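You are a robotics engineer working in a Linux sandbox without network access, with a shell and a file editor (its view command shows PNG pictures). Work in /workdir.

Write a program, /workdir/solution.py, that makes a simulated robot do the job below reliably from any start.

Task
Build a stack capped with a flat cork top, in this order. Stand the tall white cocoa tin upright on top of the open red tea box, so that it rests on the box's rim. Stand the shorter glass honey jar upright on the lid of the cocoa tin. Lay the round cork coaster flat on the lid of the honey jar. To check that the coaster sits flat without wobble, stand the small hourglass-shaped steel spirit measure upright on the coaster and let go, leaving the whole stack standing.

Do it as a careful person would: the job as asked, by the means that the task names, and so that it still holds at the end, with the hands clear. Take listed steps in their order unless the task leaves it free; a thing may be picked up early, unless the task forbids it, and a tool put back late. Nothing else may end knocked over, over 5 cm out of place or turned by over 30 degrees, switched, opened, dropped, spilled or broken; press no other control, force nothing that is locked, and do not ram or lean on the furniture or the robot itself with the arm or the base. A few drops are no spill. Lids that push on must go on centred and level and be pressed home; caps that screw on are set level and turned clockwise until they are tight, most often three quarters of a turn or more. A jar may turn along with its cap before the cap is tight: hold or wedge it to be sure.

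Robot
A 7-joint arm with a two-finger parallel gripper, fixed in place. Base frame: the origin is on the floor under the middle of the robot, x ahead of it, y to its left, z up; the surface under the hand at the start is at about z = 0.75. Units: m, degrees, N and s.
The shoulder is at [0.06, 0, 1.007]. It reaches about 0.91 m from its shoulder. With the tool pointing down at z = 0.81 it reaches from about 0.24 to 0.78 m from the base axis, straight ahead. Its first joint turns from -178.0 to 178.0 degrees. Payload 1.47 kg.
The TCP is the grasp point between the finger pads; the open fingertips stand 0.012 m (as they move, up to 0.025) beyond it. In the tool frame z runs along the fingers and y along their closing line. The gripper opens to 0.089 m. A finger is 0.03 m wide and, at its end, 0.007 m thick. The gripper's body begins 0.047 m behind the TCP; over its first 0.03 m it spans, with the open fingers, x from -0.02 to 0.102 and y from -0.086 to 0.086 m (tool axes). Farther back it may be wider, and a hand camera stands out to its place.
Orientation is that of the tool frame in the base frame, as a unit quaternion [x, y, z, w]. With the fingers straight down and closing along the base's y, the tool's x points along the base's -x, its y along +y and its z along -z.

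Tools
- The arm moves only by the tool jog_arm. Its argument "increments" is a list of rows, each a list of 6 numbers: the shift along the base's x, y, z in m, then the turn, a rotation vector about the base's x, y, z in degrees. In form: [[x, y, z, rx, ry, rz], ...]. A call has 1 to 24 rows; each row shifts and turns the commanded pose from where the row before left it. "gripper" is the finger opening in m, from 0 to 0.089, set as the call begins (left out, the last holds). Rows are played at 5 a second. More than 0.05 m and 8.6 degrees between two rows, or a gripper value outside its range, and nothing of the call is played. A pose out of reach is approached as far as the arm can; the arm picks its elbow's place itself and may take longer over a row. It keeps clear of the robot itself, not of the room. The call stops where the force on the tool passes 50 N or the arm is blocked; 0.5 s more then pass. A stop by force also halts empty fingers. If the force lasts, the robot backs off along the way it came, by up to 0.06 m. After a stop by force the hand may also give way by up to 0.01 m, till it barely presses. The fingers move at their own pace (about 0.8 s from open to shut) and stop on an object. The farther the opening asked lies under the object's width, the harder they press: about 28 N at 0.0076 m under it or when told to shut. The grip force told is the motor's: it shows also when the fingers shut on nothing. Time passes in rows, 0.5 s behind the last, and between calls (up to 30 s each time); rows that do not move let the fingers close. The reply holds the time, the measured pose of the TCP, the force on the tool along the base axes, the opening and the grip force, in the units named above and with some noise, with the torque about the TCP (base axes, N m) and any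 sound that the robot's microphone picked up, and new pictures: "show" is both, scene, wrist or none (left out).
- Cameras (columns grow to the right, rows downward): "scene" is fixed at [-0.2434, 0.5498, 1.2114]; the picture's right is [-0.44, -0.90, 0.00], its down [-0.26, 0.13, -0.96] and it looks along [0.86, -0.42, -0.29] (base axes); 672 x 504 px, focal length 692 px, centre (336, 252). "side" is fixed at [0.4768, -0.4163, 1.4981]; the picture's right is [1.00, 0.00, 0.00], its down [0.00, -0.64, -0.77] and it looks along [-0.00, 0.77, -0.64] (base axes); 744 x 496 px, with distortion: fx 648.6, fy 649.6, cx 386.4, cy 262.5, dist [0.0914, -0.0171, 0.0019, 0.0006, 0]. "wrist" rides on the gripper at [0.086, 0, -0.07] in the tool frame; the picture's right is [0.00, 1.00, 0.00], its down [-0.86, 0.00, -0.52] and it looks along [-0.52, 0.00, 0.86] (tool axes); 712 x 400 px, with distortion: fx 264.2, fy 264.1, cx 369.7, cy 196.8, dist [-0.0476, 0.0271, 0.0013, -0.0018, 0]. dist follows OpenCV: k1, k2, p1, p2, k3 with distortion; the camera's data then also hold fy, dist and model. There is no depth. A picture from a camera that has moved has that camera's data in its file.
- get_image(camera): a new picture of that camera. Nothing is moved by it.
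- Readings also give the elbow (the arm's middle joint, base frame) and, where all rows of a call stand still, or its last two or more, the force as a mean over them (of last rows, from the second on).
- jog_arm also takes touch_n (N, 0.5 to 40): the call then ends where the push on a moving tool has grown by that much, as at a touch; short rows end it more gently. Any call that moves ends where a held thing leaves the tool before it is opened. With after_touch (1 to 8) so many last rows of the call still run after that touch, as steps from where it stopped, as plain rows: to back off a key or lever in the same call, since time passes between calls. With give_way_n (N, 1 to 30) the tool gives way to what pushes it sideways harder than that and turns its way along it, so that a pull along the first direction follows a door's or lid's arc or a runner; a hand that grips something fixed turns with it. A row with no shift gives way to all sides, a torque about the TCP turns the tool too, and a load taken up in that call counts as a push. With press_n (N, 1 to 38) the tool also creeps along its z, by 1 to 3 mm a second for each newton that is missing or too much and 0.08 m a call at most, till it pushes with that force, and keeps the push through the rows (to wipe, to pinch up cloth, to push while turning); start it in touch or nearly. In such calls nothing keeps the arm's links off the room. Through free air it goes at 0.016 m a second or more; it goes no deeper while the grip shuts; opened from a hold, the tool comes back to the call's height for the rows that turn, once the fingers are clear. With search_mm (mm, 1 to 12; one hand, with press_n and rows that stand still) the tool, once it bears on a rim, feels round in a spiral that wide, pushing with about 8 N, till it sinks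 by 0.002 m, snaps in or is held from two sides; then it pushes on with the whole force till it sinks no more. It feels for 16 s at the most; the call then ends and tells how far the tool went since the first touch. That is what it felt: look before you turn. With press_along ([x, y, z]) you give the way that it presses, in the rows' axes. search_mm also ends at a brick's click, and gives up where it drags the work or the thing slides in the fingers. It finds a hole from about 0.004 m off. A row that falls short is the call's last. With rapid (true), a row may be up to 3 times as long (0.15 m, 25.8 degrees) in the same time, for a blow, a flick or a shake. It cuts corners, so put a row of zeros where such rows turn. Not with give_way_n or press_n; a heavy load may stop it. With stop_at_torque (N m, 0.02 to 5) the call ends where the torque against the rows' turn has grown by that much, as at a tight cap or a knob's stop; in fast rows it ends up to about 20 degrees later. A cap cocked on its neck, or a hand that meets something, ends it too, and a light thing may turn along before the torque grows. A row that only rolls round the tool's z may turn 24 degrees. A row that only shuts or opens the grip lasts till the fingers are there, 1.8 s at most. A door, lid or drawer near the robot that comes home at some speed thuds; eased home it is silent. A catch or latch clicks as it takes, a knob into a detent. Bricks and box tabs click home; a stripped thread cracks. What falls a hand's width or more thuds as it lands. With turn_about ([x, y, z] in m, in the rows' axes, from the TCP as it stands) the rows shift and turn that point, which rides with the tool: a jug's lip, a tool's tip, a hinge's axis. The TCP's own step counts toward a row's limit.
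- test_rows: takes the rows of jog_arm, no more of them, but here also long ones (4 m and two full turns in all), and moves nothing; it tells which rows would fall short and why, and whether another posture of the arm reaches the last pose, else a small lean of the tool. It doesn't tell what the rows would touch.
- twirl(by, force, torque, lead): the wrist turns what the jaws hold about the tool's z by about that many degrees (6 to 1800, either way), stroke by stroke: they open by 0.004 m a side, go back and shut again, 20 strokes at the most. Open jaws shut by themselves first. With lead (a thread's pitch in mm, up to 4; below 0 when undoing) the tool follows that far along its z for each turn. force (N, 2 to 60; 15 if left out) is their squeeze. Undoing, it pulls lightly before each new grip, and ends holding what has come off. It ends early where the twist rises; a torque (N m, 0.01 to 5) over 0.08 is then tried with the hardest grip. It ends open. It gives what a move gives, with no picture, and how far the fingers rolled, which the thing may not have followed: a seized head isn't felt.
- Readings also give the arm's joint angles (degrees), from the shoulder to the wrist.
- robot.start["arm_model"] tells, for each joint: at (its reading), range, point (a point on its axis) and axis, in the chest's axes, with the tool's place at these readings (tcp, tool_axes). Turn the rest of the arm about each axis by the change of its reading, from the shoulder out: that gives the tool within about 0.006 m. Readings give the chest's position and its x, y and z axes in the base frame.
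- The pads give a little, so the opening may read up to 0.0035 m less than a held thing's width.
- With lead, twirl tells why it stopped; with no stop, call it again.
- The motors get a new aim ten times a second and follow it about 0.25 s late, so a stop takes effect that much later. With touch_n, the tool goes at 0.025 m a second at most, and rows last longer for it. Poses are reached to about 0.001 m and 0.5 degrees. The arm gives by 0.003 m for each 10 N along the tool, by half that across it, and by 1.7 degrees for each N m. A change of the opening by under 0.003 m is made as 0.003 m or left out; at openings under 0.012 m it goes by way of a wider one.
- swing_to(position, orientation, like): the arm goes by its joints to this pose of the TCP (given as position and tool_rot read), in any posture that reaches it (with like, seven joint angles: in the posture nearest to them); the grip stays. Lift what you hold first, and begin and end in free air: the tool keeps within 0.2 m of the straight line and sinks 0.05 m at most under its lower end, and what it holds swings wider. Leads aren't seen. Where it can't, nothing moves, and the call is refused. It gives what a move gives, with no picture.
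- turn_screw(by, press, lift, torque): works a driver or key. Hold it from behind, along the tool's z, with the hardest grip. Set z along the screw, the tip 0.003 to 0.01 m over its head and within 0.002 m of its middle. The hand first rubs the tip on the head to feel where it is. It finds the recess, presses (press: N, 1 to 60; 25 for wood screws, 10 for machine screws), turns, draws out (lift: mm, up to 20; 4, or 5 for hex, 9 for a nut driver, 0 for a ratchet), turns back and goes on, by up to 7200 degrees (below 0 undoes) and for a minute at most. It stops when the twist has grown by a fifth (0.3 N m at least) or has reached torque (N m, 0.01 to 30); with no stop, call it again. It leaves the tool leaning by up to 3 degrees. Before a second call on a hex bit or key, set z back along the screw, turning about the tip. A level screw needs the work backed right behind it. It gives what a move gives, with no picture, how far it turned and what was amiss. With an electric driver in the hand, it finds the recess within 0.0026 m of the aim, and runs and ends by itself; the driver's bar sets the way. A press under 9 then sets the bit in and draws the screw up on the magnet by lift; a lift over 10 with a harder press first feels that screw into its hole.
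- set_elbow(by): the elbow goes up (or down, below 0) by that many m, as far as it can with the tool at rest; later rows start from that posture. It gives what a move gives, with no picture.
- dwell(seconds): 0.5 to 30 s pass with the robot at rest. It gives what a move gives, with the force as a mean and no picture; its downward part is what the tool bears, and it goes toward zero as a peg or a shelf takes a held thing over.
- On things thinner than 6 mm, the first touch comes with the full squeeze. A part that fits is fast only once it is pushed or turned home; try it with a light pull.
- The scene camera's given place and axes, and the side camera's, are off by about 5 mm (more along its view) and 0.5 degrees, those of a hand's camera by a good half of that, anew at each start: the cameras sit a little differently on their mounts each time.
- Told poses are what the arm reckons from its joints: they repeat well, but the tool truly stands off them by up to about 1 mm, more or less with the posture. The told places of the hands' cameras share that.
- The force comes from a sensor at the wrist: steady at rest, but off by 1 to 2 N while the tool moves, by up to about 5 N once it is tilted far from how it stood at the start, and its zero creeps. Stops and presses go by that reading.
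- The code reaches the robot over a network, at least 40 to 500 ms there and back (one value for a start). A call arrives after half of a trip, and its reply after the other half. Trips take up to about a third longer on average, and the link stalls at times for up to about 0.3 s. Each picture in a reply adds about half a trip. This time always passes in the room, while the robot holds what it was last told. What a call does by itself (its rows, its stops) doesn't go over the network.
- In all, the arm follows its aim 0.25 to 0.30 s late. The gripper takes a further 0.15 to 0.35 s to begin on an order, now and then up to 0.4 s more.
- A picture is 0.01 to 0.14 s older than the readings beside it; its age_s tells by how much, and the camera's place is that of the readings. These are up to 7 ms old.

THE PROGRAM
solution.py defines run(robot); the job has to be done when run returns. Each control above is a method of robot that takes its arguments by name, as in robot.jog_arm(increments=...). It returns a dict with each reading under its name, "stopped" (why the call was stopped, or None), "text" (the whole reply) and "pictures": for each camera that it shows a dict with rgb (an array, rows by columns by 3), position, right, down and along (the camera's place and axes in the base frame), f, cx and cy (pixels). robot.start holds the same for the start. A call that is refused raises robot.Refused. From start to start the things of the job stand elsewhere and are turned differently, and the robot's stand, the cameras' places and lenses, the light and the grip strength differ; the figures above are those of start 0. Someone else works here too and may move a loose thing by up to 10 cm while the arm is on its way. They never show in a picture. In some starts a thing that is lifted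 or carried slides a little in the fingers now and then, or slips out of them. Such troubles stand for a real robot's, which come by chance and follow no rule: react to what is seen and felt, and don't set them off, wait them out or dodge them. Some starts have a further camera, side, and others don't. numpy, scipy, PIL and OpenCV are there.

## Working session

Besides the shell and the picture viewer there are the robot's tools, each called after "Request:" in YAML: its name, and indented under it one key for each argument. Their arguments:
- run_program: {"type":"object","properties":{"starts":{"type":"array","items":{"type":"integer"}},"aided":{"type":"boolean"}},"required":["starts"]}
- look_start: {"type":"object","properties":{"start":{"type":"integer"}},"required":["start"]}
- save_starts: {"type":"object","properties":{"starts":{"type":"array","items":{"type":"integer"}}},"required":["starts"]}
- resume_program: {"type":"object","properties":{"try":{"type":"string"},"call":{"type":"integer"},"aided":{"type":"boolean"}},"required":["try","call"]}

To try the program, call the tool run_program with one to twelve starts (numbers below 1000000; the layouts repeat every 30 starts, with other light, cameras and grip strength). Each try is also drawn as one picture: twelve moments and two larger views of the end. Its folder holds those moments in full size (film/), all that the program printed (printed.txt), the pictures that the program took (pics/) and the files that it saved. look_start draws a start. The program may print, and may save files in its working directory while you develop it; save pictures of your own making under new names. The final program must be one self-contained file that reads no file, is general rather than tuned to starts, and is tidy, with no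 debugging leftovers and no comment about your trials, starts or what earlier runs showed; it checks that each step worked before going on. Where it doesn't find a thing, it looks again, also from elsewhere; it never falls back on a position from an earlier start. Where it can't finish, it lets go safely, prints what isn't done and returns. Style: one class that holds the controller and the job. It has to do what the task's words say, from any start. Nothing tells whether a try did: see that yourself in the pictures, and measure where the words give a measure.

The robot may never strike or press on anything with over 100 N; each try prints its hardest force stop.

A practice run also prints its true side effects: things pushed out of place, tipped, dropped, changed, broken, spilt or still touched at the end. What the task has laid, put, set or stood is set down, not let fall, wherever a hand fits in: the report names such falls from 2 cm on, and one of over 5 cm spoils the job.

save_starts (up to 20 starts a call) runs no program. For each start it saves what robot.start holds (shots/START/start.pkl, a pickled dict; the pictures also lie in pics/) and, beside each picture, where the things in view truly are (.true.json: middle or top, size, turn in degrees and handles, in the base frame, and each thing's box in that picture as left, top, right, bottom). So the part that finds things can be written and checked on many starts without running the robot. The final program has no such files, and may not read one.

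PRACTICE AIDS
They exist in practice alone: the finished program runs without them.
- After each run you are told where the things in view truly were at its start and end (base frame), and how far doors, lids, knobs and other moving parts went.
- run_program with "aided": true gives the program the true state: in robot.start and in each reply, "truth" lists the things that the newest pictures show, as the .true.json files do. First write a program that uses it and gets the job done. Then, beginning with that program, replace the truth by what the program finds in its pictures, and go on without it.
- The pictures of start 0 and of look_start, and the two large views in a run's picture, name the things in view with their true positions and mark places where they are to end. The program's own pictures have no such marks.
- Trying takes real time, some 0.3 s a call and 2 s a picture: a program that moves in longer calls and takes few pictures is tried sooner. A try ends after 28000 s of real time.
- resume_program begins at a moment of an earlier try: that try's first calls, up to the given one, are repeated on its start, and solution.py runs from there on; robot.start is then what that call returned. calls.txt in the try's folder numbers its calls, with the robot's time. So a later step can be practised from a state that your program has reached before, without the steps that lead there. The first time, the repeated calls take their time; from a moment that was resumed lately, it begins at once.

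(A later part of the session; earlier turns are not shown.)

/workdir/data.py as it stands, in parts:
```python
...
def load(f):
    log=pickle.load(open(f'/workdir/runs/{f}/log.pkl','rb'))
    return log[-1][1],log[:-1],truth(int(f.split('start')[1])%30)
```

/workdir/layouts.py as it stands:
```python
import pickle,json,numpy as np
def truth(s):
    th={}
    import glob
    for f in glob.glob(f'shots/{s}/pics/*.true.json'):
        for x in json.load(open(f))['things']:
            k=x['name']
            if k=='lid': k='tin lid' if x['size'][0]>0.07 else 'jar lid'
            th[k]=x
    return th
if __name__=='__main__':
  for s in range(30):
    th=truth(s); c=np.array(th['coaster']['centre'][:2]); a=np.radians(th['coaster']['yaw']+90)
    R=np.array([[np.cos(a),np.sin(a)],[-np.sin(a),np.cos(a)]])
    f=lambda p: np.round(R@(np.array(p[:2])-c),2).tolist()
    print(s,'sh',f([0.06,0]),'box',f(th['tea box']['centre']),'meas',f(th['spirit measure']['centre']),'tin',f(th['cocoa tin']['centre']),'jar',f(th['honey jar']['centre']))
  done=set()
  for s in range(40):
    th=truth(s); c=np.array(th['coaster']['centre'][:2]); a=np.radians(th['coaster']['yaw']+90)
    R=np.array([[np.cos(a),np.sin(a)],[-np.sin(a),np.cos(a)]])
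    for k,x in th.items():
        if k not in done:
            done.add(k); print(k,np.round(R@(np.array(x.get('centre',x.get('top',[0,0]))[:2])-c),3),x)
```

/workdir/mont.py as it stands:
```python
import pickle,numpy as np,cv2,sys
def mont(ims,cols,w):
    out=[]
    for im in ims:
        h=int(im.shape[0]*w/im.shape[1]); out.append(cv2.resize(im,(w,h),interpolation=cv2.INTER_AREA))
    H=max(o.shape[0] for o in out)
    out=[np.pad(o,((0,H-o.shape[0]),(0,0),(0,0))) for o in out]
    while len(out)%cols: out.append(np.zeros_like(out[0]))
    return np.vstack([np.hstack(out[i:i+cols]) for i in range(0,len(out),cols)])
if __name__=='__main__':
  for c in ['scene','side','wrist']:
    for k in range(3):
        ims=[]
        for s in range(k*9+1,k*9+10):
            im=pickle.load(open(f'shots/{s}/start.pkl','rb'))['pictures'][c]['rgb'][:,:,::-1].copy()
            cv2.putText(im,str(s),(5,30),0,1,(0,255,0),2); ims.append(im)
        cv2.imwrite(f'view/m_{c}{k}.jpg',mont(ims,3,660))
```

```bash
cd /workdir && python3 layouts.py | cut -c1-330; ls view | head -50; python3 -c "
import pickle
s=pickle.load(open('shots/0/start.pkl','rb'))
print(s['arm_model']); print(s['text'])
"
```

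```text
0 sh [-0.66, -0.01] box [-0.16, -0.18] meas [-0.16, 0.0] tin [-0.27, -0.31] jar [0.14, -0.15]
1 sh [-0.49, -0.12] box [-0.16, -0.33] meas [-0.07, -0.13] tin [-0.15, -0.52] jar [0.14, -0.2]
2 sh [-0.61, -0.01] box [-0.26, -0.07] meas [-0.2, 0.26] tin [-0.19, -0.18] jar [-0.08, -0.15]
3 sh [-0.61, -0.01] box [-0.26, -0.04] meas [-0.13, 0.1] tin [-0.25, -0.47] jar [-0.12, -0.21]
4 sh [-0.61, -0.01] box [-0.21, -0.09] meas [-0.2, 0.3] tin [-0.31, -0.46] jar [-0.11, -0.24]
5 sh [-0.54, -0.27] box [-0.25, -0.16] meas [-0.26, -0.04] tin [-0.21, -0.49] jar [0.16, -0.26]
6 sh [-0.66, 0.04] box [-0.22, -0.13] meas [0.01, 0.15] tin [-0.18, -0.54] jar [-0.14, -0.39]
7 sh [-0.61, -0.01] box [-0.13, -0.11] meas [-0.24, 0.28] tin [-0.26, -0.26] jar [0.1, -0.21]
8 sh [-0.66, -0.01] box [-0.26, -0.01] meas [0.02, 0.09] tin [-0.16, -0.26] jar [0.03, -0.2]
9 sh [-0.66, -0.06] box [-0.23, 0.0] meas [-0.14, 0.26] tin [-0.21, -0.26] jar [0.13, -0.2]
10 sh [-0.66, -0.01] box [-0.19, -0.16] meas [-0.17, 0.11] tin [-0.27, -0.38] jar [0.07, -0.14]
11 sh [-0.66, 0.04] box [-0.13, -0.04] meas [-0.21, 0.12] tin [-0.24, -0.27] jar [0.04, -0.15]
12 sh [-0.66, -0.06] box [-0.22, -0.12] meas [-0.27, 0.2] tin [-0.19, -0.38] jar [0.13, -0.22]
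13 sh [-0.61, -0.06] box [-0.29, -0.06] meas [-0.21, 0.25] tin [-0.29, -0.18] jar [0.02, -0.18]
14 sh [-0.66, -0.06] box [-0.14, -0.03] meas [-0.3, 0.06] tin [-0.18, -0.18] jar [0.14, -0.14]
15 sh [-0.66, 0.04] box [-0.14, -0.12] meas [-0.22, 0.01] tin [-0.31, -0.17] jar [-0.01, -0.16]
16 sh [-0.61, -0.16] box [-0.18, -0.15] meas [-0.25, 0.01] tin [-0.27, -0.33] jar [0.13, -0.23]
17 sh [-0.61, -0.06] box [-0.14, -0.24] meas [-0.18, 0.04] tin [-0.26, -0.17] jar [0.12, -0.18]
18 sh [-0.61, 0.04] box [-0.27, 0.06] meas [-0.16, 0.24] tin [-0.29, -0.19] jar [-0.17, -0.23]
19 sh [-0.61, -0.06] box [-0.28, -0.23] meas [-0.3, 0.19] tin [-0.17, -0.38] jar [-0.06, -0.25]
20 sh [-0.61, -0.01] box [-0.16, -0.19] meas [-0.21, 0.24] tin [-0.23, -0.42] jar [0.03, -0.15]
21 sh [-0.61, -0.01] box [-0.27, -0.07] meas [-0.26, 0.17] tin [-0.2, -0.37] jar [-0.06, -0.13]
22 sh [-0.66, 0.04] box [-0.18, -0.09] meas [-0.02, 0.1] tin [-0.28, -0.39] jar [-0.06, -0.22]
23 sh [-0.71, -0.01] box [-0.24, -0.1] meas [-0.14, 0.14] tin [-0.18, -0.37] jar [-0.23, -0.25]
24 sh [-0.66, -0.01] box [-0.12, -0.17] meas [-0.32, -0.08] tin [-0.19, -0.54] jar [0.01, -0.23]
25 sh [-0.49, -0.52] box [-0.23, -0.13] meas [-0.14, 0.0] tin [-0.23, -0.44] jar [0.21, -0.31]
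26 sh [-0.71, 0.04] box [-0.26, 0.07] meas [-0.05, 0.11] tin [-0.28, -0.35] jar [0.02, -0.11]
27 sh [-0.66, -0.01] box [-0.22, -0.07] meas [-0.27, 0.11] tin [-0.25, -0.45] jar [-0.24, -0.26]
28 sh [-0.71, -0.01] box [0.06, -0.15] meas [-0.33, -0.04] tin [-0.29, -0.15] jar [-0.16, -0.32]
29 sh [-0.66, -0.06] box [-0.28, -0.22] meas [-0.17, 0.29] tin [-0.21, -0.37] jar [-0.09, -0.27]
cocoa tin [-0.266 -0.313] {'name': 'cocoa tin', 'centre': [0.549, 0.065, 0.813], 'size': [0.078, 0.078, 0.126], 'yaw': 96.0, 'tilt': 0, 'foot_top_z': [0.75, 0.876], 'box': [366, 296, 423, 377]}
tea box [-0.163 -0.175] {'name': 'tea box', 'centre': [0.525, 0.235, 0.789], 'size': [0.14, 0.066, 0.078], 'yaw': 8.0, 'tilt': 0, 'foot_top_z': [0.75, 0.828], 'box': [248, 322, 342, 425]}
honey jar [ 0.144 -0.151] {'name': 'honey jar', 'centre': [0.725, 0.469, 0.798], 'size': [0.07, 0.07, 0.096], 'yaw': 70.0, 'tilt': 0, 'foot_top_z': [0.75, 0.846], 'box': [58, 316, 114, 381]}
tin lid [-0.266 -0.313] {'name': 'lid', 'centre': [0.549, 0.065, 0.87], 'size': [0.086, 0.086, 0.018], 'yaw': 96.0, 'tilt': 0, 'foot_top_z': [0.861, 0.879], 'box': [366, 273, 424, 304]}
coaster [0. 0.] {'name': 'coaster', 'centre': [0.516, 0.474, 0.815], 'size': [0.1, 0.1, 0.006], 'yaw': -45.0, 'tilt': 0, 'foot_top_z': [0.812, 0.818], 'box': [58, 374, 149, 421]}
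jar lid [ 0.144 -0.151] {'name': 'lid', 'centre': [0.725, 0.469, 0.842], 'size': [0.06, 0.059, 0.014], 'yaw': 70.0, 'tilt': 0, 'foot_top_z': [0.835, 0.849], 'box': [60, 299, 105, 324]}
spirit measure [-0.159  0.004] {'name': 'spirit measure', 'centre': [0.401, 0.364, 0.794], 'size': [0.044, 0.042, 0.088], 'yaw': -80.0, 'tilt': 0, 'foot_top_z': [0.75, 0.838], 'box': [205, 392, 247, 483]}
blue ice cream ball [ 0.03  -0.378] {'name': 'blue ice cream ball', 'centre': [0.58, -0.258, 0.767], 'size': [0.024, 0.024, 0.024], 'yaw': 110.0, 'tilt': 0, 'foot_top_z': [0.755, 0.779]}
green ice cream ball [ 0.05 -0.39] {'name': 'green ice cream ball', 'centre': [0.6, -0.27, 0.767], 'size': [0.024, 0.024, 0.024], 'yaw': -90.0, 'tilt': 0, 'foot_top_z': [0.755, 0.779], 'box': [225, 289, 237, 297]}
small bowl [ 0.05 -0.39] {'name': 'small bowl', 'centre': [0.6, -0.27, 0.773], 'size': [0.116, 0.116, 0.047], 'yaw': -90.0, 'tilt': 0, 'foot_top_z': [0.75, 0.797], 'box': [195, 266, 265, 314]}
bar spoon [-0.075 -0.48 ] {'name': 'bar spoon', 'centre': [0.475, -0.36, 0.754], 'size': [0.29, 0.024, 0.007], 'yaw': 88.0, 'tilt': 0, 'foot_top_z': [0.75, 0.757], 'handles': [[0.473, -0.404, 0.753]], 'box': [296, 244, 310, 315]}
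paper straw [-0.     0.488] {'name': 'paper straw', 'centre': [0.136, 0.783, 0.858], 'size': [0.197, 0.006, 0.006], 'yaw': 31.0, 'tilt': 95, 'foot_top_z': [0.76, 0.957], 'box': [635, 190, 648, 224]}
mug [-0.03   0.276] {'name': 'mug', 'centre': [0.265, 0.612, 0.797], 'size': [0.116, 0.078, 0.095], 'yaw': 155.0, 'tilt': 0, 'foot_top_z': [0.75, 0.845], 'handles': [[0.217, 0.634, 0.805]], 'box': [530, 281, 594, 360]}
tall glass [-0.01  0.38] {'name': 'tall glass', 'centre': [0.205, 0.7, 0.825], 'size': [0.064, 0.062, 0.15], 'yaw': -45.0, 'tilt': 0, 'foot_top_z': [0.75, 0.9], 'box': [578, 230, 630, 330]}
dial [0. 0.] {'name': 'dial', 'centre': [0.481, 0.439, 0.798], 'moves': 'turns', 'axis': [0.0, 0.0, -1.0], 'pivot': [0.481, 0.439, 0.789], 'now': 0.0, 'shut_open': [0.0, 355.0], 'box': [327, 251, 359, 262]}
kitchen timer [0. 0.] {'name': 'kitchen timer', 'centre': [0.481, 0.439, 0.767], 'size': [0.062, 0.062, 0.034], 'yaw': -45.0, 'tilt': 0, 'foot_top_z': [0.75, 0.784], 'box': [327, 255, 359, 277]}
opened yoghurt bottle [0.115 0.18 ] {'name': 'opened yoghurt bottle', 'centre': [0.435, 0.647, 0.799], 'size': [0.046, 0.046, 0.097], 'yaw': 125.0, 'tilt': 0, 'foot_top_z': [0.75, 0.847], 'box': [299, 184, 320, 231]}
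a.jpg
a.png
b.jpg
lay.png
m_scene0.jpg
m_scene1.jpg
m_scene2.jpg
m_side0.jpg
m_side1.jpg
m_side2.jpg
m_wrist0.jpg
m_wrist1.jpg
m_wrist2.jpg
{'at': [68.67, -32.25, -39.5, 117.87, -19.88, 88.19, -145.6], 'range': [[-175.0, 175.0], [-116.0, 118.0], [-175.0, 175.0], [-3.0, 181.0], [-175.0, 175.0], [-95.0, 178.0], [-175.0, 175.0]], 'point': [[0.06, 0.0, 0.0], [0.06, 0.0, 0.0], [0.0031, -0.1456, 0.2478], [0.0467, -0.1259, 0.2694], [0.3458, 0.0473, 0.3315], [0.3458, 0.0473, 0.3315], [0.4085, 0.0902, 0.2345]], 'axis': [[0.0, 0.0, 1.0], [-0.9315, 0.3637, 0.0], [-0.1941, -0.497, 0.8457], [-0.523, 0.7818, 0.3394], [0.8244, 0.5652, -0.0314], [-0.5654, 0.8248, -0.0004], [0.0004, -0.0003, -1.0]], 'slides': [False, False, False, False, False, False, False], 'tcp': [0.4086, 0.0902, 0.0847], 'tool_axes': [[-1.0, -0.0007, -0.0004], [-0.0007, 1.0, -0.0003], [0.0004, -0.0003, -1.0]]}
time: 0.0
position: [0.4088, 0.0903, 1.0915]
tool_rot: [-0.001, 1.0, 0.0, 0.0]
wrist_force: [0.0, 0.0, 0.0]
ft_torque: [0.0, 0.0, 0.0]
opening: 0.0888
finger_force: 0.0
joint angles: [68.7, -32.2, -39.5, 117.9, -19.9, 88.2, -145.6]
elbow: [0.0471, -0.126, 1.2759]
chest position: [-0.0001, -0.0, 1.0071]
chest axes: [[1.0, 0.0004, 0.0], [-0.0004, 1.0, 0.0], [0.0, 0.0, 1.0]]
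```

View /workdir/start0/pics/000_scene.png

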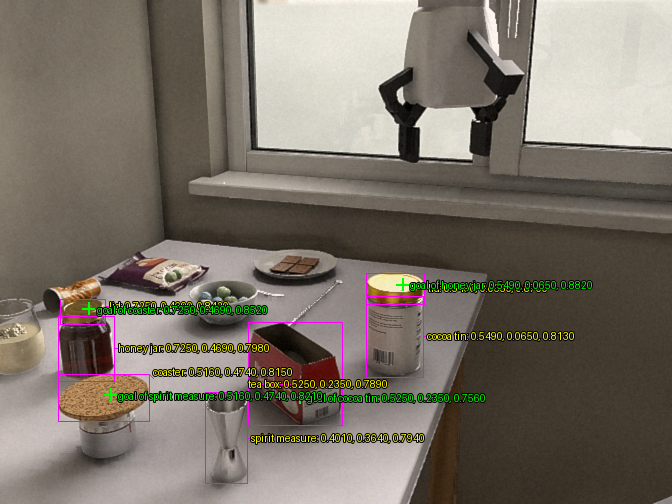

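View /workdir/start0/pics/000_side.png

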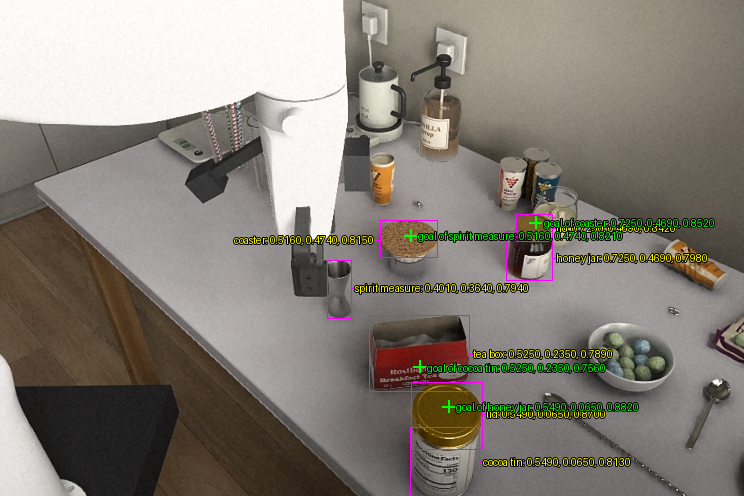

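```bash
cd /workdir && cat > t10.py <<'E'
import pickle,numpy as np
from layouts import truth
for s in range(30):
    st=pickle.load(open(f'shots/{s}/start.pkl','rb')); th=truth(s)
    pol=lambda p:'%4.0f/%.2f'%(np.degrees(np.arctan2(p[1],p[0]-.06)),np.hypot(p[0]-.06,p[1]))
    print('%2d'%s,pol(st['position']),'z %.2f'%st['position'][2],np.round(st['joint angles']).astype(int),'|',*[pol(th[k]['centre']) for k in('tea box','cocoa tin','honey jar','coaster','spirit measure')],'side' in st['pictures'],np.round(st['pictures']['scene']['position'],2))
E
python3 t10.py
```

```text
 0   15/0.36 z 1.09 [  69  -32  -40  118  -20   88 -146] |   27/0.52    8/0.49   35/0.81   46/0.66   47/0.50 True [-0.24  0.55  1.21]
 1  -27/0.44 z 1.13 [-39  -7  10  99   1  88 152] |  -32/0.39  -50/0.53   -7/0.63   14/0.50   -1/0.42 True [0.5  0.64 1.27]
 2   88/0.46 z 1.13 [ 87  -3   1  94   0  89 -92] |   36/0.35   23/0.45   31/0.54   46/0.61   79/0.49 True [1.04 0.2  1.23]
 3   44/0.44 z 1.08 [  43   -8    1  107    0   81 -136] |   40/0.35   -7/0.59   23/0.53   46/0.61   59/0.50 True [ 0.33 -0.61  1.33]
 4   71/0.45 z 1.11 [  70   -5    1  100    0   85 -109] |   34/0.41  -11/0.53   21/0.55   46/0.61   82/0.51 True [-0.29  0.69  1.34]
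 5   42/0.36 z 1.19 [  43  -18    0   98    0  100 -138] |   21/0.31  -34/0.40    1/0.70   27/0.60   39/0.36 True [0.51 0.9  1.16]
 6   30/0.42 z 1.11 [  53  -12  -20  106   -4   85 -146] |   25/0.47   -5/0.75    5/0.67   42/0.66   55/0.68 True [0.37 1.02 1.21]
 7   41/0.49 z 1.09 [  38    2    3   95    0   83 -139] |   34/0.48   10/0.43   29/0.73   46/0.61   84/0.47 True [0.01 1.06 1.32]
 8   84/0.43 z 1.14 [ 82  -8   1  97   0  90 -96] |   46/0.40   18/0.56   30/0.71   46/0.66   53/0.69 True [ 0.93 -0.23  1.33]
 9    7/0.34 z 1.08 [  65  -40  -40  123  -24   90 -148] |   53/0.43   21/0.49   35/0.80   50/0.66   77/0.61 True [ 0.54 -0.46  1.15]
10   76/0.42 z 1.12 [  75  -11    1  102    0   88 -104] |   27/0.49    1/0.54   35/0.74   46/0.66   60/0.50 True [-1.29  1.35  1.32]
11    2/0.33 z 1.14 [-77 -49  43 111  33 107 145] |   37/0.54    9/0.52   30/0.72   42/0.66   55/0.46 True [0.16 0.93 1.17]
12   75/0.49 z 1.14 [  74    4    0   84    0   92 -105] |   37/0.44   11/0.57   34/0.80   50/0.66   79/0.47 True [-0.11  0.91  1.27]
13   80/0.39 z 1.16 [  79  -14    0  100    0   95 -100] |   45/0.31   25/0.34   35/0.64   51/0.61   83/0.51 True [ 0.39 -0.51  1.18]
14   93/0.46 z 1.18 [ 92   1   2  81   0  98 -87] |   49/0.52   31/0.49   39/0.80   50/0.66   64/0.37 True [ 0.44 -0.39  1.17]
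15   14/0.31 z 1.09 [  71  -46  -36  126  -25   93 -138] |   28/0.55   15/0.40   28/0.68   42/0.66   42/0.44 True [0.11 0.89 1.28]
16   90/0.51 z 1.09 [ 89   6   1  89   0  84 -90] |   46/0.43   18/0.38   40/0.74   60/0.63   71/0.40 True [ 0.3  -0.45  1.35]
17   73/0.44 z 1.15 [  72   -5    1   92    0   92 -107] |   24/0.50   28/0.36   36/0.73   51/0.61   59/0.44 True [1.14 0.14 1.32]
18   15/0.40 z 1.16 [ 102  -35  -58   95  -30  103 -138] |   49/0.34    9/0.39   14/0.51   41/0.61   69/0.49 True [ 0.42 -0.55  1.14]
19   79/0.36 z 1.16 [  77  -19    2  104    0   95 -102] |   17/0.36    9/0.54   26/0.58   51/0.61   84/0.40 True [ 0.49 -0.53  1.29]
20   81/0.44 z 1.16 [  79   -4    1   90    0   95 -100] |   23/0.48   -3/0.55   33/0.65   46/0.61   77/0.47 True [ 0.43 -0.58  1.29]
21   78/0.42 z 1.14 [  77   -9    1   99    0   91 -102] |   36/0.35    3/0.54   33/0.56   46/0.61   72/0.39 True [ 0.1  -0.81  1.46]
22   -3/0.33 z 1.10 [-79 -51  44 118  33 101 140] |   30/0.49   -3/0.57   22/0.65   42/0.66   51/0.64 True [ 0.4  -0.63  1.19]
23    5/0.33 z 1.18 [  68  -36  -38  103  -22  105 -150] |   34/0.48   11/0.64   19/0.53   46/0.71   60/0.59 True [-0.2  0.6  1.2]
24   49/0.42 z 1.15 [  48   -9    2   97    0   92 -131] |   28/0.56   -4/0.71   27/0.71   46/0.66   33/0.35 True [ 0.4  -0.58  1.26]
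25   16/0.33 z 1.14 [  70  -36  -36  113  -20   97 -142] |   56/0.47   16/0.28   17/0.74   47/0.71   56/0.63 True [-0.68  0.83  1.22]
26   -8/0.36 z 1.10 [-87 -47  50 115  34  98 137] |   49/0.45    3/0.58   34/0.74   42/0.71   51/0.66 True [-0.25  0.42  1.29]
27   59/0.34 z 1.10 [  58  -26    0  120    0   86 -121] |   38/0.45   -2/0.59   15/0.48   46/0.66   63/0.41 True [ 0.16 -0.54  1.13]
28   40/0.40 z 1.18 [  40  -12    0   95    0   97 -140] |   35/0.78   26/0.44   16/0.63   46/0.71   40/0.38 True [ 0.27 -0.49  1.22]
29   39/0.45 z 1.10 [  38   -6    1  101    0   85 -141] |   22/0.41   10/0.55   25/0.61   50/0.66   81/0.61 True [-0.44  1.09  1.46]
```

```bash
cd /workdir && ls runs/007_start25/pics | head -20; cat mm.py; python3 mm.py view/a.jpg 3 660 $(ls runs/007_start25/pics/*wrist.png | head -6) $(ls runs/007_start11/pics/*wrist.png | head -6)
```

```text
000_scene.json
000_scene.png
000_side.json
000_side.png
000_wrist.json
000_wrist.png
004_wrist.json
004_wrist.png
006_wrist.json
006_wrist.png
009_wrist.json
009_wrist.png
011_wrist.json
011_wrist.png
014_wrist.json
014_wrist.png
016_wrist.json
016_wrist.png
019_wrist.json
019_wrist.png
import sys,cv2
from mont import mont
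out,cols,w=sys.argv[1],int(sys.argv[2]),int(sys.argv[3])
ims=[]
for f in sys.argv[4:]:
    im=cv2.imread(f); cv2.putText(im,'/'.join(f.split('/')[-3::2])[-26:-4],(5,18),0,.55,(0,200,0),2); ims.append(im)
cv2.imwrite(out,mont(ims,cols,w))
```

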